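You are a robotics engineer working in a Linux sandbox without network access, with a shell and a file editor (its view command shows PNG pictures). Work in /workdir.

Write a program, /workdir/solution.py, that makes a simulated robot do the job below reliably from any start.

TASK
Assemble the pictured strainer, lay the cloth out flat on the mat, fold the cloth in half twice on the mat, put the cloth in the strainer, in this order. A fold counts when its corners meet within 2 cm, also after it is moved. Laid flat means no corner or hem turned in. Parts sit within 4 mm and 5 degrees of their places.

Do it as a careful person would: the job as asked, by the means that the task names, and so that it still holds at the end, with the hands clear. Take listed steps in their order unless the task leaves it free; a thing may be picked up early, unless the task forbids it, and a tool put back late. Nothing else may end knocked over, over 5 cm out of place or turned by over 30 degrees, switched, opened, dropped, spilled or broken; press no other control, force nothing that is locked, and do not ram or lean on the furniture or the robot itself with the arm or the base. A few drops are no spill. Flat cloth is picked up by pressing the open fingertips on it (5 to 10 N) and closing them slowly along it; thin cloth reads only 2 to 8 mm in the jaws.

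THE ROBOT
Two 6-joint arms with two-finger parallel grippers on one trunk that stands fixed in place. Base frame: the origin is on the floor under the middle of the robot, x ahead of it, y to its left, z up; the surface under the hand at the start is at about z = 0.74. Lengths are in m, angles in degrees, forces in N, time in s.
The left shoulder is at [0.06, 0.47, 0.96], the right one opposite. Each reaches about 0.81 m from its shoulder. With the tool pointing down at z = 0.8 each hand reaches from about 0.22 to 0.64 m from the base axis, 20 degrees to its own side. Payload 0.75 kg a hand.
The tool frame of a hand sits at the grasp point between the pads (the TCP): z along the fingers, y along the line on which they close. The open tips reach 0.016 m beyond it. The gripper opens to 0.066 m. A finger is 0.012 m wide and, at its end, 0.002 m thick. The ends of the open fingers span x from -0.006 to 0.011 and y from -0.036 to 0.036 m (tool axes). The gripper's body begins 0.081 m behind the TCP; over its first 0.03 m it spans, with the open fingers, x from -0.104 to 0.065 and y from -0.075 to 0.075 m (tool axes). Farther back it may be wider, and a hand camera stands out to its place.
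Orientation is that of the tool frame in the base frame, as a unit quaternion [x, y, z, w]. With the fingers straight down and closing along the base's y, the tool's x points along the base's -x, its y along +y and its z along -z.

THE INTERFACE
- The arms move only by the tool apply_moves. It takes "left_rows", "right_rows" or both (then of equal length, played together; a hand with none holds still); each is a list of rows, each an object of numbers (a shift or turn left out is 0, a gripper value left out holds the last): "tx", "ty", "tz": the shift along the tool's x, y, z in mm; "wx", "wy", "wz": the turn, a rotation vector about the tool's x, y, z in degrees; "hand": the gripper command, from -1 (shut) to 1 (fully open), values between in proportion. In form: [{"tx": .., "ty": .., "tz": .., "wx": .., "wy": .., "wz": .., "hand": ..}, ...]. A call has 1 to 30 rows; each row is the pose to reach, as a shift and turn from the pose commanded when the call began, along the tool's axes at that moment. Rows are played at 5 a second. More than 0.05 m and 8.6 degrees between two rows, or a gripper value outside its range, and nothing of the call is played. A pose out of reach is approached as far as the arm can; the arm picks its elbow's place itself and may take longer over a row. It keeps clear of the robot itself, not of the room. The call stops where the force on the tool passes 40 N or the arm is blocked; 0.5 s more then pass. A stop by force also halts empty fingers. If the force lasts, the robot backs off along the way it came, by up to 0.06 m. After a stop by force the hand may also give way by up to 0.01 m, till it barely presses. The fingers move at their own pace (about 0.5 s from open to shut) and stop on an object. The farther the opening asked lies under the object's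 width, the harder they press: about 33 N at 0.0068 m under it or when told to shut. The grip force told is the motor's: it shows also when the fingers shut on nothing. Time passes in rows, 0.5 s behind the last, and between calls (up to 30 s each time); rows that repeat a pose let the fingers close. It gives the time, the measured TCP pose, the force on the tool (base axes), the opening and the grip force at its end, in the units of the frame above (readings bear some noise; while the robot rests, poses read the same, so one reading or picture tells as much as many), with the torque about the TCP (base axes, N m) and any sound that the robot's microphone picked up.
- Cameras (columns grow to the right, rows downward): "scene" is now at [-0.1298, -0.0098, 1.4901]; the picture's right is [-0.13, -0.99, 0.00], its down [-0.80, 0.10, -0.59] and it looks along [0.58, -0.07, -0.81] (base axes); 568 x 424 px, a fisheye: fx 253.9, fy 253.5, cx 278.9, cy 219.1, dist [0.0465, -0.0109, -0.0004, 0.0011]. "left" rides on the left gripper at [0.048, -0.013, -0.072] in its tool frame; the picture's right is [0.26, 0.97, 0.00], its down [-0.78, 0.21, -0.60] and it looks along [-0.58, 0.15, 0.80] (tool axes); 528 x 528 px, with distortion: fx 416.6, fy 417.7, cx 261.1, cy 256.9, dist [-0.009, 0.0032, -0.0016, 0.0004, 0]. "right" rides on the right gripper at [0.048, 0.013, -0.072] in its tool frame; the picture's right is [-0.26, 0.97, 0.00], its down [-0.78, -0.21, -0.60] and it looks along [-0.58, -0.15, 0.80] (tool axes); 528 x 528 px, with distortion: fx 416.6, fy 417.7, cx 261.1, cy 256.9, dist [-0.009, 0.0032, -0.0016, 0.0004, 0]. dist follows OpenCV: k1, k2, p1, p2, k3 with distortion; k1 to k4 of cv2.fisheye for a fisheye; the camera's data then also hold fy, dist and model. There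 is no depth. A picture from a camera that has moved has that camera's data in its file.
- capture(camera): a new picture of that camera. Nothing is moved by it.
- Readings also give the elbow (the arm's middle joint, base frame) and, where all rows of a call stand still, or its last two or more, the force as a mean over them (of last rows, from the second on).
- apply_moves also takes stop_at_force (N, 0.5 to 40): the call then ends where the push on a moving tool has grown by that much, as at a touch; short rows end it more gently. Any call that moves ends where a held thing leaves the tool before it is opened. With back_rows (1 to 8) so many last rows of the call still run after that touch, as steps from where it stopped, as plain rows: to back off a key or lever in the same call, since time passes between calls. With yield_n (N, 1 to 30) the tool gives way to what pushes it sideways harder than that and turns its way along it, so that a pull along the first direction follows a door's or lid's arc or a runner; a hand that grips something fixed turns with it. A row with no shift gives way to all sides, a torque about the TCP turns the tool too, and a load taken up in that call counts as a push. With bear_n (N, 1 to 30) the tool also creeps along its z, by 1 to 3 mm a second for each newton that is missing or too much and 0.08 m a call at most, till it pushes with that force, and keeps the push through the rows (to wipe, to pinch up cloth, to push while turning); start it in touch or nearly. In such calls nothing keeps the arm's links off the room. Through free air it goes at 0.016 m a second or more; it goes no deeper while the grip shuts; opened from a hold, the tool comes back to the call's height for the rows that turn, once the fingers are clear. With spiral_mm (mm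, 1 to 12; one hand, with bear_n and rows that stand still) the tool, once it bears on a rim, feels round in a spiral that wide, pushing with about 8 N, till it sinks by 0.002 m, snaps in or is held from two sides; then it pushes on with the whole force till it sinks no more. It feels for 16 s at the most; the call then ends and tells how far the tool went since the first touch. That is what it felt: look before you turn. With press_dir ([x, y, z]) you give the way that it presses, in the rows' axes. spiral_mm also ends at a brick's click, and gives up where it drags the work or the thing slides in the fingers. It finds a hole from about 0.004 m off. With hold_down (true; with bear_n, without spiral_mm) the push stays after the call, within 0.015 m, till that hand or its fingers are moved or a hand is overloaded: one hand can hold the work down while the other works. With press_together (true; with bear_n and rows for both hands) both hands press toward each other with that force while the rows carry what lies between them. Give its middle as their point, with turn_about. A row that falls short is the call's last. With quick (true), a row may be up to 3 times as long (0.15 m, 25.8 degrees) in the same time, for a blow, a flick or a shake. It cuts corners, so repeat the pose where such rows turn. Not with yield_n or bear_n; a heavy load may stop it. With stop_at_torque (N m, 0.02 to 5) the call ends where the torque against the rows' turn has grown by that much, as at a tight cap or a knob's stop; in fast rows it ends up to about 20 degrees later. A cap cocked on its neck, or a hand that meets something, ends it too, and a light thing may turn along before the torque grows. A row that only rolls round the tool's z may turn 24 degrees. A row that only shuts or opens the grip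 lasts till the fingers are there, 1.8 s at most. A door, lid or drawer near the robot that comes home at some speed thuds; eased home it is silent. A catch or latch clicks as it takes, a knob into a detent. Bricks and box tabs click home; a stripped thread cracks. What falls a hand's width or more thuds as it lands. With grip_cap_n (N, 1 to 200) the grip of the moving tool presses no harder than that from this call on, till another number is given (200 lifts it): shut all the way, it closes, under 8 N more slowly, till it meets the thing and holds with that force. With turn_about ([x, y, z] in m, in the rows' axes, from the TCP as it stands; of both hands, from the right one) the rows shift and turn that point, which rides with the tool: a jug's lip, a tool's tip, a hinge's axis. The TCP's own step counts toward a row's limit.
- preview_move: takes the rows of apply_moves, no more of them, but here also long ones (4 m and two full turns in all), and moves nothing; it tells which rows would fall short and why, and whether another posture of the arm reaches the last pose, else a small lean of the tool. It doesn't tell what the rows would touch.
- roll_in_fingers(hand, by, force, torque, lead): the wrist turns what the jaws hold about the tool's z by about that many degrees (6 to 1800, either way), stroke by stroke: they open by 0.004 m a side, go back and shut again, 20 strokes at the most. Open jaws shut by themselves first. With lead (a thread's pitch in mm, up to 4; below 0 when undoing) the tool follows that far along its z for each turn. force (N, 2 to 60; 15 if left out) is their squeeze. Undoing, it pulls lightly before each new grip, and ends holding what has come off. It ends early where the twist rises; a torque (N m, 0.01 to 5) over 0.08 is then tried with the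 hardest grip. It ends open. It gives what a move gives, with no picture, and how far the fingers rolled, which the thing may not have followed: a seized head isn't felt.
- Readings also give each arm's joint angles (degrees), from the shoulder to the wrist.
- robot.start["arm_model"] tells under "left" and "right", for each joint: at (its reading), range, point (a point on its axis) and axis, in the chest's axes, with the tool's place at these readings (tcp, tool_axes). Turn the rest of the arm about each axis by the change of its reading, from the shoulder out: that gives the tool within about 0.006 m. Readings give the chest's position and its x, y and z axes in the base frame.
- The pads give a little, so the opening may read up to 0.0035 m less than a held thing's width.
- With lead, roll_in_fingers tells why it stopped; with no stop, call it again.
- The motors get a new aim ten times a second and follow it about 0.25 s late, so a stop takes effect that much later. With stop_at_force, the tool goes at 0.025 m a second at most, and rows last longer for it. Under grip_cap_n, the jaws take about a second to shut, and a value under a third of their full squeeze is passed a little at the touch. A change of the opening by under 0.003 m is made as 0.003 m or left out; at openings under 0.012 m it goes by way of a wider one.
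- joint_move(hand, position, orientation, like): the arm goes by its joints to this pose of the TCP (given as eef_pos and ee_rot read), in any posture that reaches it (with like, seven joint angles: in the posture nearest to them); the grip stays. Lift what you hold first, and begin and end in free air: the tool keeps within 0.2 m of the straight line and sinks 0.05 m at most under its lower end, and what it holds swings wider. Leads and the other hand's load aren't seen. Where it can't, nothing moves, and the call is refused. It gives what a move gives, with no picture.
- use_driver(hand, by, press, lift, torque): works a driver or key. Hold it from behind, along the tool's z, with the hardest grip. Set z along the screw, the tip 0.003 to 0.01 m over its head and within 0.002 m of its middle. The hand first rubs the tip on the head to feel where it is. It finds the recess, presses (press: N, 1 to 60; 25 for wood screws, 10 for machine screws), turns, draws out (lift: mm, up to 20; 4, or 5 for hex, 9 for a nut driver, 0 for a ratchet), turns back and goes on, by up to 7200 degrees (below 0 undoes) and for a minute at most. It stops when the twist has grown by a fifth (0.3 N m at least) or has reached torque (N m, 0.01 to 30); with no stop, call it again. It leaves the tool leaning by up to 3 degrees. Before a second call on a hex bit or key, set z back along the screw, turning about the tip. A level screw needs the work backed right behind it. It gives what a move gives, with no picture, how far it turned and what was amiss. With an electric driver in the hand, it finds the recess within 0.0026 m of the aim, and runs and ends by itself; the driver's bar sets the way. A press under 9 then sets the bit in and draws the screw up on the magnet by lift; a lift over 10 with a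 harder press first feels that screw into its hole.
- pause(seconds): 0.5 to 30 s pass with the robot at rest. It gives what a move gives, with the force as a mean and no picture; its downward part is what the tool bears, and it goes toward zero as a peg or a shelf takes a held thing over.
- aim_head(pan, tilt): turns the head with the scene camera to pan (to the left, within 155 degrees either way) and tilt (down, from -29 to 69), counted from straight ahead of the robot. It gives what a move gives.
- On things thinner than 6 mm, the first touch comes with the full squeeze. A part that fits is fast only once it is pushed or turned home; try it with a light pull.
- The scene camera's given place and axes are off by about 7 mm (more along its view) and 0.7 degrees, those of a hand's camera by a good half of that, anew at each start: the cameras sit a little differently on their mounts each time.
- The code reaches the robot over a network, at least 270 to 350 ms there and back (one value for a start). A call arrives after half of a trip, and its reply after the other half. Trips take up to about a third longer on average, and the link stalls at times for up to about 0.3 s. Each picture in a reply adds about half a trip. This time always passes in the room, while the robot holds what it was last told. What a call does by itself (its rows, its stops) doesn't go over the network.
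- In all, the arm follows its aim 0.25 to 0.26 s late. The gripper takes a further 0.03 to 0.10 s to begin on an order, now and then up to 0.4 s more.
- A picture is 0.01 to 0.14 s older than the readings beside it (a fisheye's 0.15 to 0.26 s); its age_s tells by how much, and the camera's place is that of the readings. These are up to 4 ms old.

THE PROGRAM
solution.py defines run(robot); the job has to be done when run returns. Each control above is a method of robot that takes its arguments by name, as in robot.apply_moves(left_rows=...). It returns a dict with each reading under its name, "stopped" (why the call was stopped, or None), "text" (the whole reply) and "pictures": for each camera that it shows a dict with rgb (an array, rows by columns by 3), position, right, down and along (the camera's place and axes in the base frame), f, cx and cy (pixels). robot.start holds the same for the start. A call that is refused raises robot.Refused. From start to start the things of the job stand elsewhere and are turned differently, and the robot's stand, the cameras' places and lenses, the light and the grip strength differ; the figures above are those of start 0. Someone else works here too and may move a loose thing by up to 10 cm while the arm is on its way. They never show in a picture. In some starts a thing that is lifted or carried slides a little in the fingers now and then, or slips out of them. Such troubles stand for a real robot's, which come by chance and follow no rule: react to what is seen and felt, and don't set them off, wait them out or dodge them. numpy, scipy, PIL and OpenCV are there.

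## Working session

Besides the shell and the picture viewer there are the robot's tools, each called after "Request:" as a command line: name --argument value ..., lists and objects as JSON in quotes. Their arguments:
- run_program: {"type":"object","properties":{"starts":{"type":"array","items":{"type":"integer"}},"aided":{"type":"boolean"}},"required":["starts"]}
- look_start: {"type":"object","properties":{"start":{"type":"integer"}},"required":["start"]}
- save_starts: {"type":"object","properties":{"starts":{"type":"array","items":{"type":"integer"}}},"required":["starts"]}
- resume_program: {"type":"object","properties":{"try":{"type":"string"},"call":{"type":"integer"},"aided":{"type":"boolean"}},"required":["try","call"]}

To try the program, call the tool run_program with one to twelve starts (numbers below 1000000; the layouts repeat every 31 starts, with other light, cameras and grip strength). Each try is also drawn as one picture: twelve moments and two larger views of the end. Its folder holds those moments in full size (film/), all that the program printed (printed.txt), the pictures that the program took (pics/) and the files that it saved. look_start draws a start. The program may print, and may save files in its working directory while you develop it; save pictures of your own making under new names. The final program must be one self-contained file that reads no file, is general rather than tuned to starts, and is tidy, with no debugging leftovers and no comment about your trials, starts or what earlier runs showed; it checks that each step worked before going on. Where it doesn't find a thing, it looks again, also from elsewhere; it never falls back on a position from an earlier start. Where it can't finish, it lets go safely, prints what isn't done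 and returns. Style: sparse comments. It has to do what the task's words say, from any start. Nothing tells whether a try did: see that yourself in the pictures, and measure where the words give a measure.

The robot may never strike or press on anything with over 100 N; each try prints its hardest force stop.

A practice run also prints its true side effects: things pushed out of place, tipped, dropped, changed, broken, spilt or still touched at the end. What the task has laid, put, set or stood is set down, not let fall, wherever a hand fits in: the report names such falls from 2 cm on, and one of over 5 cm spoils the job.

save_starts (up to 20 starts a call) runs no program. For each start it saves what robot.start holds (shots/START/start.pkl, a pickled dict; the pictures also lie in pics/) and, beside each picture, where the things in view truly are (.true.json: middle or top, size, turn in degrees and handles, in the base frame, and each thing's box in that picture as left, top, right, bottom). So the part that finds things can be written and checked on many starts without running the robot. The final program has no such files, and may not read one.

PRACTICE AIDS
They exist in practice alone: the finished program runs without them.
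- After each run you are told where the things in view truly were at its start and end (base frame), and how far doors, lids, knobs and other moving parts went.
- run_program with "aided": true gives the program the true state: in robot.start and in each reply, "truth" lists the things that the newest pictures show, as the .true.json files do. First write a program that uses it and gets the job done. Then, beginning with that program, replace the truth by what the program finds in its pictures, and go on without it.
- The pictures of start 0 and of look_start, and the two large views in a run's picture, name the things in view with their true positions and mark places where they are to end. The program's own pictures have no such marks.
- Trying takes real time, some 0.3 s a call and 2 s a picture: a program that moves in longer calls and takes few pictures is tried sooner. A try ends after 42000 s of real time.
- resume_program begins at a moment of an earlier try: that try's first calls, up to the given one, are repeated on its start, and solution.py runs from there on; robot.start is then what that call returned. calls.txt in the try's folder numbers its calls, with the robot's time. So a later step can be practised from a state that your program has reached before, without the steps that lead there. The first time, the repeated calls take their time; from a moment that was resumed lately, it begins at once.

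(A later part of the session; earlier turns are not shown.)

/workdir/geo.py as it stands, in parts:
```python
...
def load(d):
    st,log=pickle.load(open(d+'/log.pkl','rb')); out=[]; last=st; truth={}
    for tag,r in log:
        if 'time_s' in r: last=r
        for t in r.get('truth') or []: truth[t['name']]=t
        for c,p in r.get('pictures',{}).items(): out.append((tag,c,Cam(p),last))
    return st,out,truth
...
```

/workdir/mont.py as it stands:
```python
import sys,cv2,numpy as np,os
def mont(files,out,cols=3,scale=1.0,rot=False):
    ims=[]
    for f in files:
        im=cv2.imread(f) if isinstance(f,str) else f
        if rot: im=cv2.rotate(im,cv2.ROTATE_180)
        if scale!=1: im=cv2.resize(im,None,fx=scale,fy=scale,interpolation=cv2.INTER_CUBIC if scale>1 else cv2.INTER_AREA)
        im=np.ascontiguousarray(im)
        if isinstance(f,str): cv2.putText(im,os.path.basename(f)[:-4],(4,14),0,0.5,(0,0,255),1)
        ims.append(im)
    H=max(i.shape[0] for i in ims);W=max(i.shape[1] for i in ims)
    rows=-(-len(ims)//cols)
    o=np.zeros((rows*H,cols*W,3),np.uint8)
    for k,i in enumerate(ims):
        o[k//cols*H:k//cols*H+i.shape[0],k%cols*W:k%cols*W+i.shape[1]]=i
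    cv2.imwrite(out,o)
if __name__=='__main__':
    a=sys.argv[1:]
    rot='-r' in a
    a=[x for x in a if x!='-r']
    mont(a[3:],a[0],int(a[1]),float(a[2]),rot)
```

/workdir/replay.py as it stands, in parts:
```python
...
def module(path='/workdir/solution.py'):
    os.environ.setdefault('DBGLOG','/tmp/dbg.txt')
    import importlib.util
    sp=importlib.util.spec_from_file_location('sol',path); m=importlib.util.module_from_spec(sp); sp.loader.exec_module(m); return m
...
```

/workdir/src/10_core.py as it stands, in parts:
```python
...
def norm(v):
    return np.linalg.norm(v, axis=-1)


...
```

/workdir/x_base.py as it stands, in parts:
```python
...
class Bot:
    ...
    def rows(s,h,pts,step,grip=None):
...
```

```bash
cd /workdir && cat exp/c1.py; cat QUEUE; cat src/20_arm.py
```

```text
def pop():
    lines = open('/workdir/QUEUE').read().strip().split('\n')
    open('/workdir/QUEUE', 'w').write('\n'.join(lines[1:] or lines))
    dbg('VARIANT', lines[0])
    return eval('dict(' + lines[0] + ')')


def iron(work, sight, inset=0.012, outer=0.005, opening=0.0, shut=0.0, dwell=0, press=5, height=0.004, stroke=0.022):
    rig, quad = work.rig, sight.quad()
    pinches = {}
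    for arm, (near, far) in zip(rig.arms, (quad[[0, 3]], quad[[1, 2]])):
        way = unit(far - near)
        pinches[arm] = Pinch(near + way * (0.276 - outer - opening / 2) - spin(90) @ way * arm.side * inset, heading(way), opening, slack=30)
    poses = work.choose(pinches)[1]
    ways = {arm: toward(p.closing) for arm, p in pinches.items()}
    begin = {arm: shifted(T, UP * (height + 0.01) - ways[arm] * stroke) for arm, T in poses.items()}
    work.come_down(begin, begin, opening)
    rig.settle(rig.arms, 0.002, 1, 2)
    rig.follow({arm: [shifted(begin[arm], -UP * 0.01), shifted(T, UP * height)] for arm, T in poses.items()}, 0.006)
    dbg('stroked', [mm(difference(arm.tool(), T))[:3] for arm, T in poses.items()], [int(norm(upright(T)[0])) for T in poses.values()]); show('stroked', work.mat)
    forces = dict.fromkeys(rig.arms, -press * UP)
    rig.follow({arm: [shifted(T, -UP * 0.001)] * 2 for arm, T in poses.items()}, 0.006, forces=forces)
    dwell and rig.rest(dwell)
    show('pressed', work.mat); [dbg_bite(work, arm) for arm in rig.arms]
    if shut:
        rig.play({arm: [arm.goal] * 3 for arm in rig.arms}, dict.fromkeys(rig.arms, opening - shut * np.array([0.4, 0.8, 1])), forces)
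        show('closed', work.mat); dbg(dbg_widths(work)); [dbg_bite(work, arm) for arm in rig.arms]
        if P.get('reopen'):
            rig.play({arm: [arm.goal] * 3 for arm in rig.arms}, dict.fromkeys(rig.arms, opening - shut * np.array([0.6, 0.3, 0])), forces)
            show('reopened', work.mat); dbg(dbg_widths(work))
    work.withdraw(rig.arms)
    c = show('LEFT', work.mat)
    print(np.round((c[:, 2] - MAT_TOP) * 1000), np.round(norm((c - np.roll(c, -1, 0))[:, :2]) * 1000))


def run(robot):
    rig, mat, sieve = restore(robot)
    work = Laundry(rig, mat, sieve)
    P.update(pop())
    sight = work.find(work.place)
    show('BEGIN', mat)
    for step in P['steps']:
        iron(work, sight, **step)
    work.find(work.place)
steps=[dict(),dict(dwell=8),dict(inset=0.03),dict(press=14),dict(opening=0.024,shut=0.008),dict(opening=0.024,shut=0.014)]
# ---------------------------------------------------------------- arms

JOINTS = [0, 1, 3, 4, 5, 6]
FULL_OPEN = 0.066
TIP = 0.016
# The soft joints: spring rates, sag per N m of gravity torque and half the friction band.
STIFFNESS = np.array([43.0, 265.0, 227.0, 10.4, 37.0, 10.4])
SAG = np.radians([0.0, 0.19, 0.22, 1.6, 0.6, 0.0])
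BAND = np.radians([0.22, 0.58, 0.35, 0.08, 0.05, 0.2])
# Spread of the unknown errors: the arm's base pose, the joints' zeros and the camera's mount.
ERROR_SPREAD = np.r_[[0.005] * 3, [0.01] * 3, [0.015] * 3, [0.05] * 3, [0.003] * 3, [0.005] * 3]
SAFE_HEIGHT = 0.87
TRUNK = [(0.171, 0.6, 0.85), (0.15, 0.19, 0.97)]
FOREARM_RADIUS = 0.03
HAND = Shape([[(-8, -22, -30), (8, 22, 0)], [(-18, -46, -81), (18, 46, -30)], [(-35, -76, -102), (35, 76, -76)],
              [(-122, -25, -150), (0, 25, -100)], [(30, -27, -100), (65, 27, -66)], [(-35, -35, -230), (35, 35, -100)]],
             None, spacing=15)
HAND_CORNERS = np.array([corner for box in HAND.boxes for corner in itertools.product(*box.T)])


def tips(T):
    return apply(T, [0, 0, TIP])


def hand_gap(A, B):
    return min(HAND.distance(A, apply(B, HAND.points)), HAND.distance(B, apply(A, HAND.points)))


def arm_gap(joints):
    """The least distance between the two arms' hands and forearms at these joint angles."""
    hands = [arm.tool(q) for arm, q in joints.items()]
    forearms = [np.linspace(*arm.chain(q)[1][[2, 4]], 20) for arm, q in joints.items()]
    return min(hand_gap(*hands), *(HAND.distance(T, line) - FOREARM_RADIUS for T, line in zip(hands, forearms[::-1])))


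class Arm:
    """Kinematics, calibration and command state of one arm. Joint angles are as the motors read them."""

    def __init__(self, name, start):
        model = start['arm_model'][name]
        chest = np.array(start['chest position'])
        self.name = name
        self.side = 1 if name == 'left' else -1
        self.home = np.radians(model['at'])[JOINTS]
        self.limits = np.radians(model['range'])[JOINTS]
        self.points = np.array(model['point'])[JOINTS] + chest
        self.axes = unit(np.array(model['axis'])[JOINTS])
        self.tcp = pose(np.array(model['tcp']) + chest, orthonormal(np.array(model['tool_axes']).T))
        self.shoulder = self.points[1]
        camera = View(start['pictures'][name], 1)
        self.given_mount, self.lens = inverse(self.tcp) @ camera.given, (camera.f, camera.c)
        self.set_errors(np.zeros(18))
        self.q = self.goal = self.aim = self.home.copy()
        self.lost = True
        self.way = np.zeros(6)
        self.bias = np.zeros(6)
        self.width = start[name + '_width']
        self.balance = np.ones(3)
        self.fingers = None

    def set_errors(self, errors):
        self.base = nudged(pose(self.shoulder), errors[:6]) @ pose(-self.shoulder)
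        self.zeros = errors[6:12]
        self.mount = nudged(self.given_mount, errors[12:])

    def chain(self, q):
        R, t = np.eye(3), np.zeros(3)
        points, axes = np.empty((6, 3)), np.empty((6, 3))
        for i in range(6):
            points[i], axes[i] = R @ self.points[i] + t, R @ self.axes[i]
            Q = turn(axes[i] * (q[i] - self.home[i]))
            R, t = Q @ R, Q @ (t - points[i]) + points[i]
        return pose(t, R) @ self.tcp, points, axes

    def jacobian(self, q):
        T, points, axes = self.chain(q)
        return T, np.r_[np.cross(axes, T[:3, 3] - points).T, axes.T]

    def solve(self, target, q):
        """Joint angles that put the nominal chain at the target, or None."""
        for _ in range(30):
            T, J = self.jacobian(q)
            error = difference(target, T)
            if np.abs(error).max() < 2e-5:
                return q
            step = np.linalg.solve(J.T @ J + 1e-6 * np.eye(6), J.T @ error)
            q = q + step * min(1, 0.6 / np.abs(step).max())
        return None

    def tool(self, q=None):
        """Where the tool truly is."""
        return self.base @ self.chain((self.q if q is None else q) + self.zeros)[0]

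    def reach(self, T, near=None, margin=3.0):
        """Joint angles for a true tool pose, elbow up and clear of the trunk, limits and singularities, or None."""
        target = inverse(self.base) @ T
        wrist = apply(target, [0, 0, -norm(self.points[4] - self.tcp[:3, 3])])
        if (np.abs(wrist) < [0.18, 0.25, 1.09]).all():
            return None
        wrist = wrist - self.shoulder
        if norm(wrist) > norm(self.points[2] - self.shoulder) + norm(self.points[4] - self.points[2]):
            return None
        if near is None:
            q = np.radians([heading(wrist) * self.axes[0, 2], 20, 95, 0, 50, 0])
            seed, _, axes = self.chain(q)
            q[5] = difference(target, seed)[3:] @ axes[5]
        else:
            q = near + self.zeros
        q = self.solve(target, q)
        if q is None:
            return None
        q = wrap(q, 2 * np.pi) - self.zeros
        low = np.maximum(self.limits[:, 0], np.radians([-180, -180, 22, -130, 8, -180]))
        high = np.minimum(self.limits[:, 1], np.radians([180, 180, 165, 130, 180, 180]))
        if not np.all((q > low + np.radians(margin)) & (q < high - np.radians(margin))):
            return None
        hand = np.abs(apply(self.chain(q)[0], HAND_CORNERS))
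        return None if any((hand < np.add(box, 0.001 * margin)).all(1).any() for box in TRUNK) else q

    def command(self, q, force):
        """The joint command that brings the arm to q against gravity and friction, and pushes with force."""
        T, points, axes = self.chain(q)
        masses = [((points[1] + points[2]) / 2, 0.8, 1), ((points[2] + points[4]) / 2, 0.7, 2),
                  (points[4] + 0.09 * T[:3, 2], 0.6, 5)]
        gravity = sum((np.cross(p - points, -9.8 * m * UP) * axes).sum(1) * (np.arange(6) <= last)
                      for p, m, last in masses)
        torque = np.cross(axes, T[:3, 3] - points) @ force
        return q - SAG * gravity + BAND * self.way + self.bias + torque / STIFFNESS

    def read(self, reply):
        q = np.radians(reply[self.name + '_joint angles'])[JOINTS]
        T, J = self.jacobian(q)
        error = np.array(reply[self.name + '_eef_pos']) - T[:3, 3]
        self.q = q + J[:3].T @ np.linalg.solve(J[:3] @ J[:3].T + 0.01 * np.eye(3), error)
        self.width = reply[self.name + '_width']

    def bearing(self, p):
        return heading(np.asarray(p)[:2] - self.shoulder[:2])

    def drawn_in(self, T, distance):
        return shifted(T, -toward(self.bearing(T[:3, 3])) * distance)

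    def leaned_out(self, R, p, degrees):
        return turn(np.cross(toward(self.bearing(p)), UP) * np.radians(degrees)) @ R

    def viewpoint(self, target, R, distance, pixel_row=-0.2):
        """The tool pose from which the hand camera sees the target, a little off the fingers' side of the picture."""
        ray = R @ self.mount[:3, :3] @ unit([0, pixel_row, 1])
        return pose(target - ray * distance - R @ self.mount[:3, 3], R)


class Rig:
    """The robot: both arms, in true poses, and the cameras."""

    def __init__(self, robot):
        self.robot = robot
        self.left, self.right = self.arms = Arm('left', robot.start), Arm('right', robot.start)
        self.scene_error = np.zeros(6)
        self.scene_balance = np.ones(3)
        self.stopped = None
        self.holding = []

    def other(self, arm):
        return self.right if arm is self.left else self.left

    def take(self, reply):
        for arm in self.arms:
            arm.read(reply)
        self.stopped = reply['stopped'] or next((line for line in reply['text'].splitlines() if 'out of reach' in line), None)

    def look(self, arm=None):
        """A picture of the arm's hand camera, or of the scene camera."""
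        name = arm.name if arm else 'scene'
        picture = self.robot.capture(camera=name)['pictures'][name]
        if arm is None:
            view = View(picture, self.scene_balance)
            view.T = nudged(view.given, self.scene_error)
        else:
            view = View(picture, arm.balance, arm.fingers)
            q = arm.solve(view.given @ inverse(arm.given_mount), arm.q)
            view.q = arm.q = arm.q if q is None else q
            view.T = arm.tool() @ arm.mount
        view.arm = arm
        dbg_view(view)  # DBG
        return view

    def rise(self, arm, height, width=None):
        """Straight up, drawing in toward the shoulder if the arm would not reach."""
        T = arm.tool(arm.goal)
        for inward in np.arange(0, 0.2, 0.01):
            goal = arm.drawn_in(shifted(T, UP * height), inward)
            if arm.reach(goal, arm.goal) is not None:
                return self.move(arm, goal, step=0.025, width=width)

    def vantage(self, arm, target, yaw, lean, distance, pixel_row):
        """The reachable pose nearest to the wanted one from which the hand camera sees the target, or None."""
        for extra in (0, 4, 8, 12, 16, 20, 24, 28, 32, 36, 40, 45, 50, -8, -16, -24):
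            R = arm.leaned_out(tool_down(yaw, lean), target, extra)
            T = arm.viewpoint(target, R, distance + 0.002 * max(extra, 0), pixel_row)
            if T[2, 3] > SAFE_HEIGHT and arm.reach(T, margin=4) is not None and self.way({arm: T}):
                return T

    def look_at(self, arm, target, yaw, lean, distance, pixel_row=-0.1):
        """A list with the picture from that vantage, if there is one."""
        T = self.vantage(arm, target, yaw, lean, distance, pixel_row)
        if T is None:
            return []
        self.go({arm: T})
        return [self.look(arm)]

    def rest(self, seconds):
        self.take(self.robot.pause(seconds=seconds))

    def sync(self, arm, q):
        """Go to q by a joint move, after which the commanded pose is known."""
        arm.way, arm.bias = np.sign(q - arm.q), np.zeros(6)
        aim = arm.command(q, np.zeros(3))
        T = arm.chain(aim)[0]
        with contextlib.suppress(self.robot.Refused):
            self.take(self.robot.joint_move(hand=arm.name, position=T[:3, 3].tolist(),
                                            orientation=Rotation.from_matrix(T[:3, :3]).as_quat().tolist(),
                                            like=np.insert(np.degrees(aim), 2, 0.0).tolist()))
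            arm.goal, arm.aim, arm.lost = q, aim, False

    def play(self, paths, widths=None, forces=None, **options):
        """Follow joint paths of equal length. Widths and forces may be given per arm, as one value or one per row."""
        count = len(next(iter(paths.values())))
        aims, grips = {}, {}
        for arm, path in paths.items():
            push = np.broadcast_to((forces or {}).get(arm, np.zeros(3)), (count, 3))
            aims[arm] = [arm.aim]
            for before, q, force in zip([arm.goal] + list(path), path, push):
                arm.way = np.where(np.abs(q - before) > np.radians(0.03), np.sign(q - before), arm.way)
                aims[arm].append(arm.command(q, force))
            if (widths or {}).get(arm) is not None:
                grips[arm] = np.broadcast_to(widths[arm], count)
            arm.goal = path[-1]
        rows = []
        for i in range(count):
            steps = [difference(arm.chain(a[i + 1])[0], arm.chain(a[i])[0]) for arm, a in aims.items()]
            parts = int(max(max(norm(s[:3]) / 0.048, np.degrees(norm(s[3:])) / 8.3) for s in steps)) + 1
            rows += [(i, {arm: a[i] + (a[i + 1] - a[i]) * k / parts for arm, a in aims.items()})
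                     for k in range(1, parts + 1)]
        for first in range(0, len(rows), 30):
            batch = rows[first:first + 30]
            call = {arm.name + '_rows': [self.row(arm, row[arm], grips[arm][i] if arm in grips else None)
                                         for i, row in batch] for arm in paths}
            self.take(self.robot.apply_moves(**call, **options))
            for arm in paths:
                arm.aim = batch[-1][1][arm]
            dbg_play(self, paths, forces, first + 30 >= len(rows))  # DBG
            if self.stopped:
                for arm in paths:
                    arm.goal, arm.lost, arm.bias = arm.q, True, np.zeros(6)
                    arm.aim = arm.command(arm.q, np.zeros(3))
                return False
        return True

    @staticmethod
    def row(arm, aim, width):
        step = inverse(arm.chain(arm.aim)[0]) @ arm.chain(aim)[0]
        values = np.r_[step[:3, 3] * 1000, np.degrees(rotvec(step[:3, :3]))]
        row = dict(zip(('tx', 'ty', 'tz', 'wx', 'wy', 'wz'), values.tolist()))
        if width is not None:
            row['hand'] = float(np.clip(2 * width / FULL_OPEN - 1, -1, 1))
        return row

    @staticmethod
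    def lines(routes, step, begin=None):
        """Joint paths along straight lines through each arm's poses, all arms passing them together."""
        paths = {arm: [begin[arm] if begin else arm.goal] for arm in routes}
        for leg in zip(*routes.values()):
            starts = [arm.tool(paths[arm][-1]) for arm in routes]
            moves = [difference(T, S) for T, S in zip(leg, starts)]
            count = int(max(max(norm(m[:3]) / step, np.degrees(norm(m[3:])) / 7) for m in moves)) + 1
            for arm, S, m in zip(routes, starts, moves):
                for k in range(1, count + 1):
                    T = nudged(S, m * k / count)
                    detours = (D for d in np.arange(0, 0.08, 0.003) for D in (arm.drawn_in(T, d), shifted(T, [d / 2, 0, 0])))
                    q = next((q for q in (arm.reach(D, paths[arm][-1], margin=0) for D in detours) if q is not None), None)
                    if q is None or np.abs(q - paths[arm][-1]).max() > 1:
                        raise Failed(f'the {arm.name} arm does not reach its way')
                    paths[arm].append(q)
        return {arm: path[1:] for arm, path in paths.items()}

    def follow(self, routes, step=0.035, **options):
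        for arm, route in routes.items():
            arm.bias = arm.bias * np.exp(-norm(route[-1][:3, 3] - arm.tool(arm.goal)[:3, 3]) / 0.1)
        return self.play(self.lines(routes, step), **options)

    def move(self, arm, *poses, step=0.035, width=None, force=np.zeros(3), **options):
        return self.follow({arm: poses}, step, widths={arm: width}, forces={arm: force}, **options)

    def travel(self, goals, widths=None):
        """Free moves by the joints, for hands that are above the things on the table."""
        paths = {}
        for arm, T in goals.items():
            q = arm.reach(T, margin=0)
            if q is None:
                raise Failed(f'the {arm.name} arm does not reach its goal')
            if arm.lost:
                self.sync(arm, arm.q)
            paths[arm], arm.bias = q, np.zeros(6)
        count = 1
        for arm, q in paths.items():
            marks = [arm.tool(arm.goal + (q - arm.goal) * t) for t in np.linspace(0, 1, 9)]
            moves = np.array([difference(b, a) for a, b in zip(marks, marks[1:])])
            count = max(count, int(8 * max(norm(moves[:, :3]).max() / 0.044, np.degrees(norm(moves[:, 3:]).max()) / 7.8)) + 1)
        return self.play({arm: np.linspace(arm.goal, q, count + 1)[1:] for arm, q in paths.items()},
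                         widths if isinstance(widths, dict) else dict.fromkeys(paths, widths))

    def way(self, goals):
        """Stages of free moves to the goals in which the arms keep apart, or None."""
        def apart(stages):
            joints = [{arm: arm.goal for arm in self.arms}]
            for stage in stages:
                joints.append(joints[-1] | {arm: arm.reach(T, margin=0) for arm, T in stage.items()})
            return all(q is not None for qs in joints for q in qs.values()) and all(
                arm_gap({arm: a[arm] + (b[arm] - a[arm]) * t for arm in a}) > least
                for a, b in zip(joints, joints[1:]) for t in np.linspace(0.1, 1, 12))

        least = min(0.008, arm_gap({arm: arm.goal for arm in self.arms}))
        free = [arm for arm in self.arms if arm not in self.holding]
        back = {arm: shifted(arm.tool(arm.goal), [0, 0.09 * arm.side, 0.01]) for arm in free}
        short = {arm: shifted(T, [0, 0.09 * arm.side, 0.01]) for arm, T in goals.items()}
        parked = {arm: self.parked(arm) for arm in free}
        ways = [[goals], [short, goals], [back, goals], [back, short, goals], [parked, goals], [back, parked, goals],
                [parked, short, goals]]
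        return next(filter(apart, ways), None)

    def go(self, goals, widths=FULL_OPEN):
        """Free moves at a safe height; a free arm makes room."""
        for _ in range(3):
            for arm in self.arms:
                if arm not in self.holding and tips(arm.tool())[2] < SAFE_HEIGHT - 0.025:
                    self.rise(arm, SAFE_HEIGHT - tips(arm.tool(arm.goal))[2])
            way = self.way(goals)
            dbg('NO WAY') if not way else None  # DBG
            if way and all(self.travel(stage, widths) for stage in way):
                return
            for arm in set(self.arms) - set(self.holding):
                with contextlib.suppress(Failed):
                    self.move(arm, shifted(arm.tool(arm.goal), [0, 0.05 * arm.side, 0]))
        raise Failed('the hands are in each other\'s way')

    def settle(self, arms, tolerance=0.001, turn_tolerance=0.5, tries=4):
        """Correct what sag and friction have left between the arms and their goals."""
        for _ in range(tries):
            off = [arm for arm in arms if not self.arrived(arm, tolerance, turn_tolerance)]
            if not off:
                return True
            for arm in off:
                error = arm.goal - arm.q
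                error[np.abs(error) < np.radians([0.05, 0.05, 0.05, 0.12, 0.08, 0.25])] = 0
                arm.way = np.where(error * arm.way > 0, arm.way, np.where(error == 0, arm.way, np.sign(error) * 0.9))
                arm.bias = arm.bias + 0.7 * np.clip(error, -0.04, 0.04)
            self.play({arm: [arm.goal] for arm in off})
        return all(self.arrived(arm, tolerance, turn_tolerance) for arm in arms)

    @staticmethod
    def arrived(arm, tolerance, turn_tolerance):
        error = difference(arm.tool(arm.goal), arm.tool())
        return norm(error[:3]) < tolerance and np.degrees(norm(error[3:])) < turn_tolerance

    def grip(self, arms, width, force=np.zeros(3), **options):
        return self.play({arm: [arm.goal] for arm in arms}, {arm: width for arm in arms},
                         {arm: force for arm in arms}, **options)

    @staticmethod
    def parked(arm):
        return pose([0.34, 0.56 * arm.side, 0.98], tool_down(0))

    def park(self, *arms):
        away = [arm for arm in arms or self.arms if norm(difference(arm.tool(), self.parked(arm))) > 0.05 or arm.width < 0.06]
        if away:
            self.go({arm: self.parked(arm) for arm in away})
```

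```bash
cd /workdir && cat > an83.py <<'EOF'
import pickle,numpy as np,replay,cv2
from mont import mont
m=replay.module(); norm,unit=m.norm,m.unit
np.set_printoptions(suppress=True,precision=0,linewidth=250,formatter={'float':lambda x:'%3.0f'%x})
C=pickle.load(open('passes.pkl','rb')); rows=[]
most=lambda c:norm(c[:,None]-c[None]).max()*1000
for k,r in C.items():
    if 'packet' not in r or r['packet']['area']>0.36: continue
    f=r['packet']; e=r.get('end')
    rows.append((most(f['c']),k,f['rect'][1]*1000,f['rect'][2]*1000,f['area']*1000,e and (most(e['c']),e['rect'][1]*1000,e['rect'][2]*1000,e['area']*1000)))
for r in sorted(rows,key=lambda r:r[0]):
    print('%3d'%r[0],r[1].ljust(9),r[2],'%3d %3d'%r[3:5],'|',*(('%3d'%r[5][0],r[5][1],'%3d %3d'%r[5][2:]) if r[5] else ()))
EOF
python3 an83.py
```

```text
  8 062:165b  [139 136 146 136]   9 265 |  12 [134 144 140 127]   7 254
  8 060:129a  [140 140 147 142]   7 280 |   9 [132 137 142 133]   4 257
  8 059:101a  [140 141 139 139]   3 269 |  10 [125 146 143 126]  25 238
  9 059:107a  [139 140 138 135]   3 263 |  12 [139 140 138 140]   4 269
 10 059:99a   [139 141 140 141]   4 271 |  20 [130 136 145 146]  11 272
 11 062:170a  [143 142 149 138]  13 280 |
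 11 062:167a  [139 140 148 141]   5 277 |  28 [139 143 140 131]   5 263
 12 061:160a  [140 140 136 134]   4 263 |  14 [134 142 140 133]   5 259
 13 061:159a  [140 133 139 141]   4 264 |   7 [131 143 143 134]  17 272
 14 060:126a  [138 157 148 141]  20 284 |  30 [118 138 149 141]   9 251
 14 058:67a   [138 150 142 143]   5 283 |  22 [140 146 138 141]   7 276
 14 062:162a  [138 147 146 135]  21 267 |
 14 062:165a  [139 145 151 140]  14 281 |
 14 061:164a  [140 143 141 139]   7 272 |  34 [149 123 133 132]  15 245
 15 058:64a   [141 139 149 138]  15 273 |  12 [119 125 151 134]  10 237
 16 061:166a  [141 139 140 138]   4 268 |  15 [136 144 141 139]   4 271
 16 062:170b  [139 141 147 141]  10 278 |  16 [135 144 141 127]   4 257
 16 061:157a  [137 141 144 138]   8 268 |  14 [137 145 142 141]   9 283
 16 060:132a  [141 137 148 138]   6 273 |  10 [117 122 148 131]   9 224
 17 061:155a  [142 141 140 136]  10 268 |  23 [130 139 142 141]  15 270
 17 062:161a  [140 136 150 141]  11 276 |  14 [127 144 143 139]  11 259
 17 059:100a  [138 141 143 142]   7 275 |  12 [124 148 146 127]   7 250
 17 058:73a   [139 151 163 140]  19 296 |
 17 058:65a   [139 139 137 133]   9 259 |  31 [132 135 142 140]  12 255
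 18 059:103a  [140 146 138 141]   4 275 |  20 [137 143 139 146]  19 281
 18 058:62a   [139 143 150 138]  15 278 |  17 [130 133 145 143]   4 262
 19 062:168a  [141 131 154 143]   6 277 |
 19 059:95a   [140 150 151 134]  23 278 |
 19 058:71a   [140 146 148 144]  14 286 |  23 [120 139 143 141]   8 249
 21 058:75a   [135 147 151 146]  22 285 |
 21 060:127a  [141 134 143 138]   8 266 |  18 [136 140 141 137]   3 265
 21 061:156a  [140 139 144 138]   4 270 |  24 [140 143 142 134]   7 268
 22 062:168b  [138 138 140 136]   4 265 |  24 [132 144 136 132]   9 253
 24 059:93a   [138 144 145 141]   9 277 |  21 [137 146 142 129]   5 265
 25 060:124a  [137 135 151 136]   9 266 |  33 [136 147 140 134]  12 265
 25 059:94a   [143 148 146 135]  17 279 |  24 [125 137 136 140]  10 251
 26 062:162b  [138 137 152 135]  11 268 |  22 [140 132 137 140]   4 259
 27 059:105a  [141 139 147 140]   8 277 |  22 [135 147 145 130]   9 265
 30 059:108a  [136 138 164 145]  19 288 |
 31 062:187a  [141 104 176 146]  24 258 |
 31 060:130a  [140 141 147 138]  11 276 |  24 [121 116 147 133]  15 232
 33 060:133a  [139 136 159 142]  15 283 |
 52 058:66a   [140 166 171 137]  41 309 |
 55 060:136a  [149 143 143 164]  30 286 |
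```

```bash
cd /workdir && cat ed.py; cat dry8.py; cat src/15_shapes.py | sed -n 1,60p; grep -n "SIEVE\b\|MESH_HEIGHT\|SIEVE =" src/*.py | head
```

```text
def sub(path, old, new):
    path='/workdir/src/'+path if '/' not in path else path
    s=open(path).read(); assert s.count(old)==1,(path,old,s.count(old)); open(path,'w').write(s.replace(old,new))
from dry3 import *
import os
mys=[float(a) for a in sys.argv[1:] if a[-1].isdigit() and a[0] in '-0'] or (-0.05,0,0.05,0.1); names=[a for a in sys.argv[1:] if a[0].isalpha()]
m.edge_offset=lambda v,p,w,l:float(os.environ.get('HEM' if l<.01 else 'AIM',0))
for my in mys:
    w=setup(my); p=w.place; nxt=[None]; m.Sight=lambda *a,**k:nxt[0]
    def corner(k):
        def f():
            way=np.array([0,1.,0]); sd=np.cross(m.UP,way); tip=np.array([0.42,min(my,-.01)+k,0])
            kite=made([q[:2] for q in(tip,tip+(way+sd)*.08,tip+way*.3,tip+(way-sd)*.08)])
            tri=made([(p[0]+.05,p[1]+.17),(p[0]-.15,p[1]+0.0),(p[0]+.05,p[1]-.17)]); flat=made(rect(p,.135,.135,2)); seq=iter([kite,kite,tri,flat,flat])
            m.Sight=lambda *a,**k:next(seq)
            w.look(np.array([0.6,my+0.33,0.74])); return w.open_out(made([(0.68,my+0.38),(0.58,my+0.39),(0.55,my+0.3),(0.57,my+0.25),(0.6,my+0.23),(0.66,my+0.27)]).corners,False)
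        return f
    def hem(poly,k=0):
        s=made(poly); w.look(s.middle); return w.lay_by_corners(s,[q for q in s.pairs() if not k or (q[1].place+q[2].place)[0]*k>2*k*s.middle[0]+.1][:3],m.HEM_GRIPS[0])
    def sq(k):
        def f():
            q=np.array(rect(p,.135,.135,2)); q[2:,1]+=0.02*(1-2*k); w.look(p); return w.square_up(made(q),k)
        return f
    strip=p-m.AWAY*.03
    s0=made(rect(strip,.069,.137,1)); shift,swing=w.strip_errors(s0.quad()); c=strip+shift
    H=w.strip_heading
    s1=lambda d=(0,0,0),a=0:made(rect(c+d,.137,.069,H+a))
    pk=lambda c,a:made(rect(c,.069,.069,a)); c2=c+m.toward(H)*.06+m.toward(H+90)*.006; c3=w.packet_place
    def st(d,a):
        w.look(c3,.12); s=pk(c3+d,a); return w.lift_into_sieve(s,.003)
    def two(d=(0,0,0),a=0,least=.002):
        w.look(c,.17); after=s1(np.array(d)+m.toward(H+90)*(.03-d[1]+.002*a)*.5,a-(.03-d[1]+.002*a)*260); m.Sight=lambda *a,**k:after; return w.fold_again(s1(d,a),least)
    steps=dict(corner=corner(0),tri=lambda:hem([(0.30,my+0.2),(0.30,my-0.12),(0.385,my-0.173),(0.53,my+0.057)]),far=lambda:hem(rect(p,.135,.135),1),near=lambda:hem(rect(p,.135,.135),-1),
        sq0=sq(0),sq1=sq(1),
        **{f'onmat_{i}':(lambda d=d:(w.look(p),w.draw_on_mat(made(rect(p+d,.136,.136,4))))[1]) for i,d in enumerate([(-.04,0,0),(0,.04,0),(0,-.04,0),(.04,0,0)])},
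        one=lambda:(w.look(p),w.fold_once(made(rect(p,.136,.136,2)),strip))[1],
        turn=lambda:(w.look(strip,.17),w.turn_strip(s0))[1],
        turn_2=lambda:(w.look(strip,.17),w.turn_strip(made(rect(strip+[.012,.01,0],.069,.137,-4))))[1],
        turn_3=lambda:(w.look(strip,.17),w.turn_strip(made(rect(strip-[.012,.01,0],.069,.137,5))))[1],
        turn_b=lambda:(w.look(c,.17),w.turn_strip(s1((.012,0,0),6)))[1],
        two=two,
        two_l=lambda:two((.01,.016,0),4.5),two_r=lambda:two((-.01,-.016,0),-4.5),two_f=lambda:two((.015,-.005,0),-4.5),two_n=lambda:two((-.015,0.005,0),4.5),
        two_back=lambda:two(least=.004),
        pat=lambda:(w.look(c2,.12),w.pat(pk(c2,H-8),w.rig.left,3))[1],
        pat_s=lambda:(w.look(w.sieve[:3,3],.12),w.pat(pk(w.sieve[:3,3],-5),w.rig.right,1,.07,.018))[1],pat_t=lambda:(w.look(w.sieve[:3,3],.12),w.pat(pk(w.sieve[:3,3]-.015,5),w.rig.right,1))[1],
        pat_v=lambda:all([w.rig.look_at(w.rig.right,w.sieve[:3,3]+[-.055,-.055,.016],y,0,.16,-.2) for y in (15,70)]),
        slide=lambda:(w.look(c2,.12),w.slide(c2,c3-c2,100-H))[1],slide_b=lambda:(w.look(c3,.12),w.slide(c3+[0,.03,0],np.array([0,-.03,0]),8))[1],
        stow=lambda:st([0,0,0],0),stow_l=lambda:st([0,.012,0],7),stow_r=lambda:st([0,-.012,0],-7),stow_f=lambda:st([.012,0,0],7),stow_n=lambda:st([-.012,0,0],-7),
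        look=lambda:w.look(w.sieve[:3,3],.12) and True)
    for name,f in steps.items():
        if names and name not in names and name.split('_')[0] not in names: continue
        m.Sight=lambda *a,**k:None; TAUT[0]=0.33; rows[0]=0; worst.clear(); t=time.time(); m.dbg('=====',my,name)
        try: r=f()
        except m.Failed as e: r='FAILED '+str(e); m.dbg(traceback.format_exc()); w.rig.holding=[]
        if w.rig.holding: w.put_down()
        print(my,name,r if isinstance(r,(bool,str)) else '-','rows',rows[0],'cpu %.1f'%(time.time()-t),{k:round(float(v),3) for k,v in worst.items()},flush=True)

# ---------------------------------------------------------------- fitting shapes to pictures

class Shape:
    """A rigid thing made of boxes (low corner, high corner; mm), with points along their edges."""

    def __init__(self, boxes, feature, keep=None, spacing=6):
        self.boxes = np.array(boxes, float) / 1000
        self.feature = feature
        points, tangents = [], []
        for box in self.boxes:
            for axis, ends in itertools.product(range(3), itertools.product((0, 1), repeat=2)):
                length = box[1, axis] - box[0, axis]
                count = int(length * 1000 / (spacing if length > 0.04 else 3))
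                edge = np.tile(box[np.insert(ends, axis, 0), range(3)], (count, 1))
                edge[:, axis] += (np.arange(count) + 0.5) * length / max(count, 1)
                points.append(edge)
                tangents.append(np.tile(np.eye(3)[axis], (count, 1)))
        points, tangents = np.concatenate(points), np.concatenate(tangents)
        kept = np.ones(len(points), bool) if keep is None else keep(points * 1000)
        self.points, self.tangents = points[kept], tangents[kept]

    def depth(self, T, eye, targets):
        """How far along the rays from the eye to the targets the thing is met (1 is at the target)."""
        origin = apply(inverse(T), eye)
        rays = apply(inverse(T), targets) - origin
        t = (self.boxes - origin)[None] / np.where(np.abs(rays) < 1e-9, 1e-9, rays)[:, None, None]
        enter, leave = t.min(2).max(2), t.max(2).min(2)
        return np.where((enter < leave) & (leave > 0), enter, np.inf).min(1)

    def outline(self, view, T, others=()):
        """The edge points on the visible silhouette: their indices, pixels and outward pixel normals."""
        P = apply(T, self.points)
        side = unit(np.cross(self.tangents @ T[:3, :3].T, P - view.eye)) * 0.0005
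        a, b = (np.isfinite(self.depth(T, view.eye, P + s * side)) for s in (1, -1))
        on = a != b
        P, side, tangents = P[on], (side * np.where(a, -1, 1)[:, None])[on], self.tangents[on] @ T[:3, :3].T
        beyond = P + side * norm(P - view.eye)[:, None] / view.f[0] * 5000
        free = ~np.isfinite(self.depth(T, view.eye, beyond))
        for shape, S in others:
            free &= shape.depth(S, view.eye, beyond) > (99 if shape.feature is self.feature else 1)
            free &= shape.depth(S, view.eye, P - side) > 1
        pixels = view.project(P)
        normals = unit(view.project(P + 0.001 * tangents) - pixels)[:, ::-1] * [1, -1]
        normals *= np.sign(((view.project(P + side) - pixels) * normals).sum(1))[:, None]
        free &= view.sample(~view.hidden, pixels) > 0.99
        return np.flatnonzero(on)[free], pixels[free], normals[free]

    def edges(self, view, T, reach, others=(), innermost=False):
        """Where the outline is seen, up to reach (m) away: points, pixels, normals, and which sought and found run along y."""
        chosen, pixels, normals = self.outline(view, T, others)
        points, lengthwise = self.points[chosen], self.tangents[chosen, 1] > 0
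        half = 1.5 if view.fisheye else 2.5
        reach = max(1.5, reach * view.f[0] / norm(T[:3, 3] - view.eye))
        k = int(2 * half)
        steps = np.arange(-int(2 * reach) - k, int(2 * reach) + k + 1) / 2
        line = pixels[:, None] + normals[:, None] * steps[None, :, None]
        value = view.sample(self.feature(view), line)
        bad = view.sample(view.hidden | view.dark, line, 1) > 0.5
        if innermost:
src/30_calibration.py:7:MAT_OFF_SIEVE = Shape(MAT.boxes * 1000, woodiness, lambda p: (np.abs(p[:, :2]).min(1) < 155) & (p[:, 1] < 140), spacing=10)
src/30_calibration.py:122:    for coarse in (MAT_OFF_SIEVE, MAT, MAT_OFF_SIEVE, MAT):
src/40_parts.py:31:SIEVE = Shape(frame(108, 101, 0, 36), woodiness, lambda p: (np.abs(p[:, :2]).max(1) > 107) & ((p[:, 2] > 1) | off_notches(p)))
src/40_parts.py:35:MESH_HEIGHT = 0.011
src/50_assembly.py:438:            self.lower_into([SIEVE, SIEVE_RIM], held, SIEVE_SEAT, 0.04)
src/50_assembly.py:440:        self.sieve, done = self.inspect([SIEVE, SIEVE_RIM], SIEVE_SEAT)
src/70_cloth.py:60:        self.obstacles = [(DISH, dish), (SIEVE, sieve)] + [(RAIL, dish @ seat) for seat in RAIL_SEATS]
src/70_cloth.py:64:            return self.sieve[2, 3] + MESH_HEIGHT
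src/78_fold.py:355:        path = landing(self.sieve[:3, 3] + way * 0.052 + UP * (MESH_HEIGHT + 0.018), way, 0.157, 0.02)
```

```bash
cd /workdir && for s in 161 167 165 170; do echo == $s; grep -n "Z offered\|bite\|Z clamped\|Z hung\|Z laid\|Z opened\|Z released\|Z patted\|Z seen\|leans" runs/062_start$s/dbg.txt | tail -17 | cut -c1-200; done
```

```text
== 161
289:[559 1101s p87] Z seen held [-1, 9, -2] free [3, -3, 8] h-f [-5, 10, 2] h [311, 129] z [1, 9, 6, 8] most 17 [65.9, 65.9]
316:[582 1139s p92] Z seen held [-6, -3, -1] free [1, 3, 9] h-f [-8, -9, 2] h [22, 151] z [1, 10, 7, 8] most 17 [65.9, 65.9]
321:[582 1139s p92] leans [50, 44, 40, 35, 25, 19, 54, 50, 50, 45, 45, 45, 45, 45, 45, 45, 45, 31, 35, 45, 45, 45] 82 0.0233
333:[600 1172s p93] Z clamped held [-5, -3, -2] free [-1, 0, 13] h-f [-11, -10, 3] h [28, 180] z [14, 27, 22, 24] most 19 [4.0, 65.9]
334:[600 1172s p93] bite left [[40, -5, -8], [28, -2, -21], [27, 9, -14], [35, -5, -12]]
335:[605 1188s p93] Z offered held [-1, -8, -3] free [11, 1, 8] h-f [9, -9, -3] h [152, 51] z [277, 285, 276, 279] most 19 [4.0, 65.9]
336:[605 1188s p93] bite left [[42, -5, -8], [32, -1, -21], [30, 10, -14], [35, -5, -14]]
337:[607 1191s p93] Z clamped held [-1, -7, -3] free [8, 1, 8] h-f [6, -9, -4] h [148, 51] z [278, 286, 277, 280] most 15 [4.0, 4.0]
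338:[607 1191s p93] bite right [[16, 1, -23], [31, 0, -18], [23, -8, -14], [22, 2, -19]]
339:[612 1204s p93] Z hung held [5, -8, 0] free [0, 6, 9] h-f [10, -4, 4] h [198, -239] z [295, 304, 303, 303] most 16 [65.9, 3.8]
340:[613 1210s p93] Z laid held [4, -8, 2] free [-1, 8, 8] h-f [9, -4, 4] h [73, -361] z [91, 99, 100, 98] most 16 [65.9, 4.0]
341:[614 1211s p93] Z opened held [3, -6, 1] free [1, 9, 10] h-f [12, -4, 6] h [74, -364] z [90, 100, 102, 101] most 18 [65.9, 16.1]
342:[616 1215s p93] Z released held [1, -9, -1] free [-4, 2, 9] h-f [10, -4, 4] h [59, -378] z [59, 68, 67, 68] most 15 [65.9, 16.0]
344:[620 1221s p95] Z seen held [1, -9, -1] free [-4, 2, 9] h-f [10, -4, 4] h [59, -378] z [59, 68, 67, 68] most 15 [65.9, 65.9]
348:[625 1234s p95] Z patted held [1, -10, 0] free [-3, 2, 8] h-f [10, -4, 6] h [61, -377] z [59, 67, 69, 69] most 15 [65.9, 0.0]
351:[631 1242s p97] Z seen held [1, -9, -1] free [-3, 2, 9] h-f [9, -4, 4] h [74, -367] z [59, 68, 67, 68] most 14 [65.9, 65.7]
356:[642 1263s p99] Z seen held [1, -8, -1] free [-3, 2, 8] h-f [9, -5, 3] h [74, -367] z [59, 67, 66, 67] most 14 [65.9, 65.7]
== 167
221:[399 730s p74] Z seen held [0, 5, -2] free [1, 1, 2] h-f [0, 8, 4] h [315, 75] z [1, 3, 5, 7] most 11 [66.0, 66.0]
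248:[419 767s p77] Z seen held [-3, -2, -2] free [-1, 1, 2] h-f [-7, -5, 4] h [19, 159] z [1, 3, 5, 7] most 11 [66.0, 66.0]
253:[419 767s p77] leans [50, 45, 40, 35, 25, 19, 54, 50, 50, 45, 45, 45, 45, 45, 45, 45, 45, 31, 35, 45, 45, 45] 82 0.0233
265:[436 797s p78] Z clamped held [-3, 0, -4] free [0, 3, 4] h-f [-8, -4, 4] h [27, 189] z [20, 24, 24, 28] most 11 [3.9, 66.0]
266:[436 797s p78] bite left [[34, -2, -23], [37, 1, -21], [27, 4, -25], [27, 6, -20]]
267:[440 813s p78] Z offered held [-5, -5, -1] free [2, 1, 3] h-f [7, -6, 2] h [150, -35] z [286, 289, 289, 290] most 11 [3.9, 66.0]
268:[440 813s p78] bite left [[32, -4, -23], [36, 1, -20], [27, 4, -24], [27, 6, -20]]
269:[442 817s p78] Z clamped held [-1, -5, -1] free [2, 1, 4] h-f [6, -5, 3] h [151, -35] z [285, 289, 289, 290] most 10 [3.9, 3.8]
270:[442 817s p78] bite right [[33, 2, -21], [29, 1, -24], [34, -3, -18], [30, -5, -16]]
271:[447 828s p78] Z hung held [3, -7, -1] free [-2, 0, 3] h-f [7, 3, 10] h [187, -235] z [299, 302, 310, 311] most 14 [65.9, 3.9]
272:[448 833s p78] Z laid held [1, -8, 1] free [-10, 11, 14] h-f [4, 11, 16] h [64, -354] z [84, 98, 108, 107] most 30 [65.9, 3.9]
273:[449 835s p78] Z opened held [-1, -1, -1] free [-12, 9, 15] h-f [1, 4, 18] h [59, -364] z [80, 95, 105, 106] most 27 [65.9, 16.5]
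274:[451 839s p78] Z released held [-2, -1, -1] free [-13, 1, 11] h-f [-1, -2, 17] h [47, -375] z [59, 70, 81, 82] most 24 [65.9, 16.5]
276:[455 845s p80] Z seen held [-2, -1, -1] free [-13, 1, 11] h-f [-1, -2, 17] h [47, -375] z [59, 70, 81, 82] most 24 [65.9, 65.9]
280:[460 857s p80] Z patted held [-2, -2, -3] free [-28, 5, 0] h-f [-10, -2, 5] h [45, -378] z [59, 59, 62, 65] most 28 [65.9, 0.0]
283:[466 866s p82] Z seen held [-3, -2, -2] free [-29, 5, 0] h-f [-10, -2, 4] h [57, -369] z [59, 59, 62, 64] most 29 [65.9, 65.9]
288:[478 888s p84] Z seen held [-2, -2, -2] free [-28, 5, 0] h-f [-10, -2, 4] h [58, -370] z [59, 59, 62, 64] most 28 [65.9, 66.0]
== 165
448:[840 1747s p134] Z opened held [-1, 5, 2] free [-5, -3, 15] h-f [-3, 1, 15] h [297, 141] z [1, 16, 24, 22] most 23 [15.9, 29.7]
449:[842 1752s p134] Z released held [3, 2, -2] free [-3, 4, 3] h-f [0, -1, 5] h [301, 142] z [1, 4, 6, 8] most 7 [15.9, 29.7]
451:[847 1761s p136] Z seen held [4, 0, -2] free [-3, 4, 1] h-f [0, 1, 3] h [302, 144] z [1, 2, 4, 6] most 6 [66.0, 65.7]
457:[859 1787s p138] Z seen held [4, -2, -1] free [-3, 4, 1] h-f [-1, 3, 3] h [304, 146] z [1, 2, 4, 5] most 8 [66.0, 65.7]
482:[878 1821s p141] Z seen held [1, 5, -2] free [-4, -4, 2] h-f [-3, -1, 3] h [25, 154] z [1, 3, 4, 6] most 9 [66.0, 65.7]
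487:[878 1821s p141] leans [50, 44, 40, 35, 25, 19, 54, 50, 50, 45, 45, 45, 45, 45, 45, 45, 45, 31, 35, 45, 45, 45] 82 0.0233
499:[894 1852s p142] Z clamped held [1, 5, 0] free [-6, -2, 5] h-f [-6, 0, 5] h [33, 196] z [15, 20, 23, 23] most 12 [11.7, 65.7]
500:[894 1852s p142] bite left [[36, 5, -25], [36, 3, -21], [28, 11, -19], [33, 6, -20]]
501:[898 1867s p142] Z offered held [0, 3, 4] free [4, -5, 5] h-f [2, -5, 8] h [149, 61] z [282, 287, 294, 290] most 14 [4.8, 65.7]
502:[898 1867s p142] bite left [[36, 2, -27], [37, 2, -22], [26, 6, -18], [32, 2, -21]]
503:[900 1872s p142] Z clamped held [0, 4, 4] free [6, -5, 5] h-f [6, -5, 8] h [155, 62] z [282, 287, 295, 291] most 16 [4.2, 3.9]
504:[900 1872s p142] bite right [[36, 2, -23], [31, 2, -24], [29, -7, -11], [30, -1, -18]]
505:[905 1885s p142] Z hung held [-5, 1, 1] free [0, 9, 11] h-f [-3, 4, 13] h [188, -234] z [294, 305, 313, 312] most 21 [66.0, 3.9]
506:[906 1890s p142] Z laid held [-6, 2, 0] free [2, 9, 11] h-f [-1, 5, 13] h [61, -353] z [90, 101, 108, 108] most 21 [66.0, 3.9]
507:[907 1892s p142] Z opened held [-5, 4, 1] free [4, 7, 11] h-f [0, 3, 11] h [57, -358] z [87, 98, 104, 103] most 18 [66.0, 16.5]
508:[909 1896s p142] Z released held [-7, 1, -2] free [2, -1, 7] h-f [3, -5, 5] h [45, -371] z [59, 66, 66, 68] most 12 [66.0, 16.5]
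510:[913 1902s p144] Z seen held [-7, 1, -2] free [2, -1, 7] h-f [3, -5, 5] h [45, -371] z [59, 66, 66, 68] most 12 [66.0, 66.0]
== 170
386:[674 1272s p106] Z seen held [1, 1, -3] free [-2, 3, 1] h-f [-2, 7, 12] h [311, 107] z [1, 2, 12, 15] most 16 [65.5, 65.9]
413:[694 1307s p109] Z seen held [-1, 3, -4] free [-3, -3, 1] h-f [-6, -4, 12] h [23, 154] z [1, 2, 12, 16] most 17 [65.5, 65.9]
418:[694 1307s p109] leans [50, 44, 40, 35, 25, 19, 54, 50, 50, 45, 45, 45, 45, 45, 45, 45, 45, 31, 35, 45, 45, 45] 82 0.0233
430:[710 1337s p110] Z clamped held [-2, 9, -6] free [-2, 0, 1] h-f [-7, -9, 14] h [28, 185] z [17, 18, 29, 35] most 23 [3.9, 65.9]
431:[710 1337s p110] bite left [[33, 7, -18], [35, 6, -19], [42, -5, -21], [39, -15, -17]]
432:[713 1351s p110] Z offered held [-11, -5, 8] free [9, -2, 2] h-f [22, -1, 0] h [161, 7] z [287, 289, 292, 284] most 32 [3.9, 65.9]
433:[713 1351s p110] bite left [[35, 10, -18], [38, 1, -20], [42, -11, -21], [34, -22, -16]]
434:[715 1355s p110] Z clamped held [-1, 2, 13] free [0, 0, 3] h-f [9, -6, -1] h [146, 3] z [287, 290, 294, 281] most 14 [3.9, 4.3]
435:[715 1355s p110] bite right [[28, -7, -24], [30, -7, -26], [30, 1, -32], [19, 2, -27]]
436:[720 1367s p110] Z hung held [-12, -3, 7] free [-1, 0, 4] h-f [8, 0, 4] h [192, -241] z [304, 308, 314, 307] most 14 [65.9, 4.3]
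437:[721 1372s p110] Z laid held [-12, 1, 8] free [-2, 1, 3] h-f [7, -1, 6] h [64, -362] z [106, 109, 117, 109] most 14 [65.9, 4.3]
438:[722 1374s p110] Z opened held [-15, -8, 6] free [-2, 0, 1] h-f [11, 8, 10] h [67, -358] z [103, 104, 116, 110] most 24 [65.9, 16.0]
439:[724 1378s p110] Z released held [-13, -4, -8] free [-2, 5, 0] h-f [7, -1, 12] h [45, -377] z [67, 67, 75, 83] most 21 [65.9, 16.0]
441:[728 1384s p112] Z seen held [-13, -4, -8] free [-2, 5, 0] h-f [7, -1, 12] h [45, -377] z [67, 67, 75, 83] most 21 [65.9, 65.9]
445:[734 1398s p112] Z patted held [-12, -4, -5] free [-3, 5, 0] h-f [6, 0, 9] h [45, -377] z [68, 68, 75, 80] most 17 [65.9, 0.0]
448:[740 1407s p114] Z seen held [-12, -2, -8] free [-2, 5, 0] h-f [5, -2, 11] h [58, -371] z [61, 61, 68, 76] most 19 [65.9, 65.9]
453:[753 1431s p116] Z seen held [-10, 1, -5] free [-2, 4, 0] h-f [4, -3, 8] h [58, -373] z [59, 59, 65, 70] most 16 [65.9, 65.5]
```

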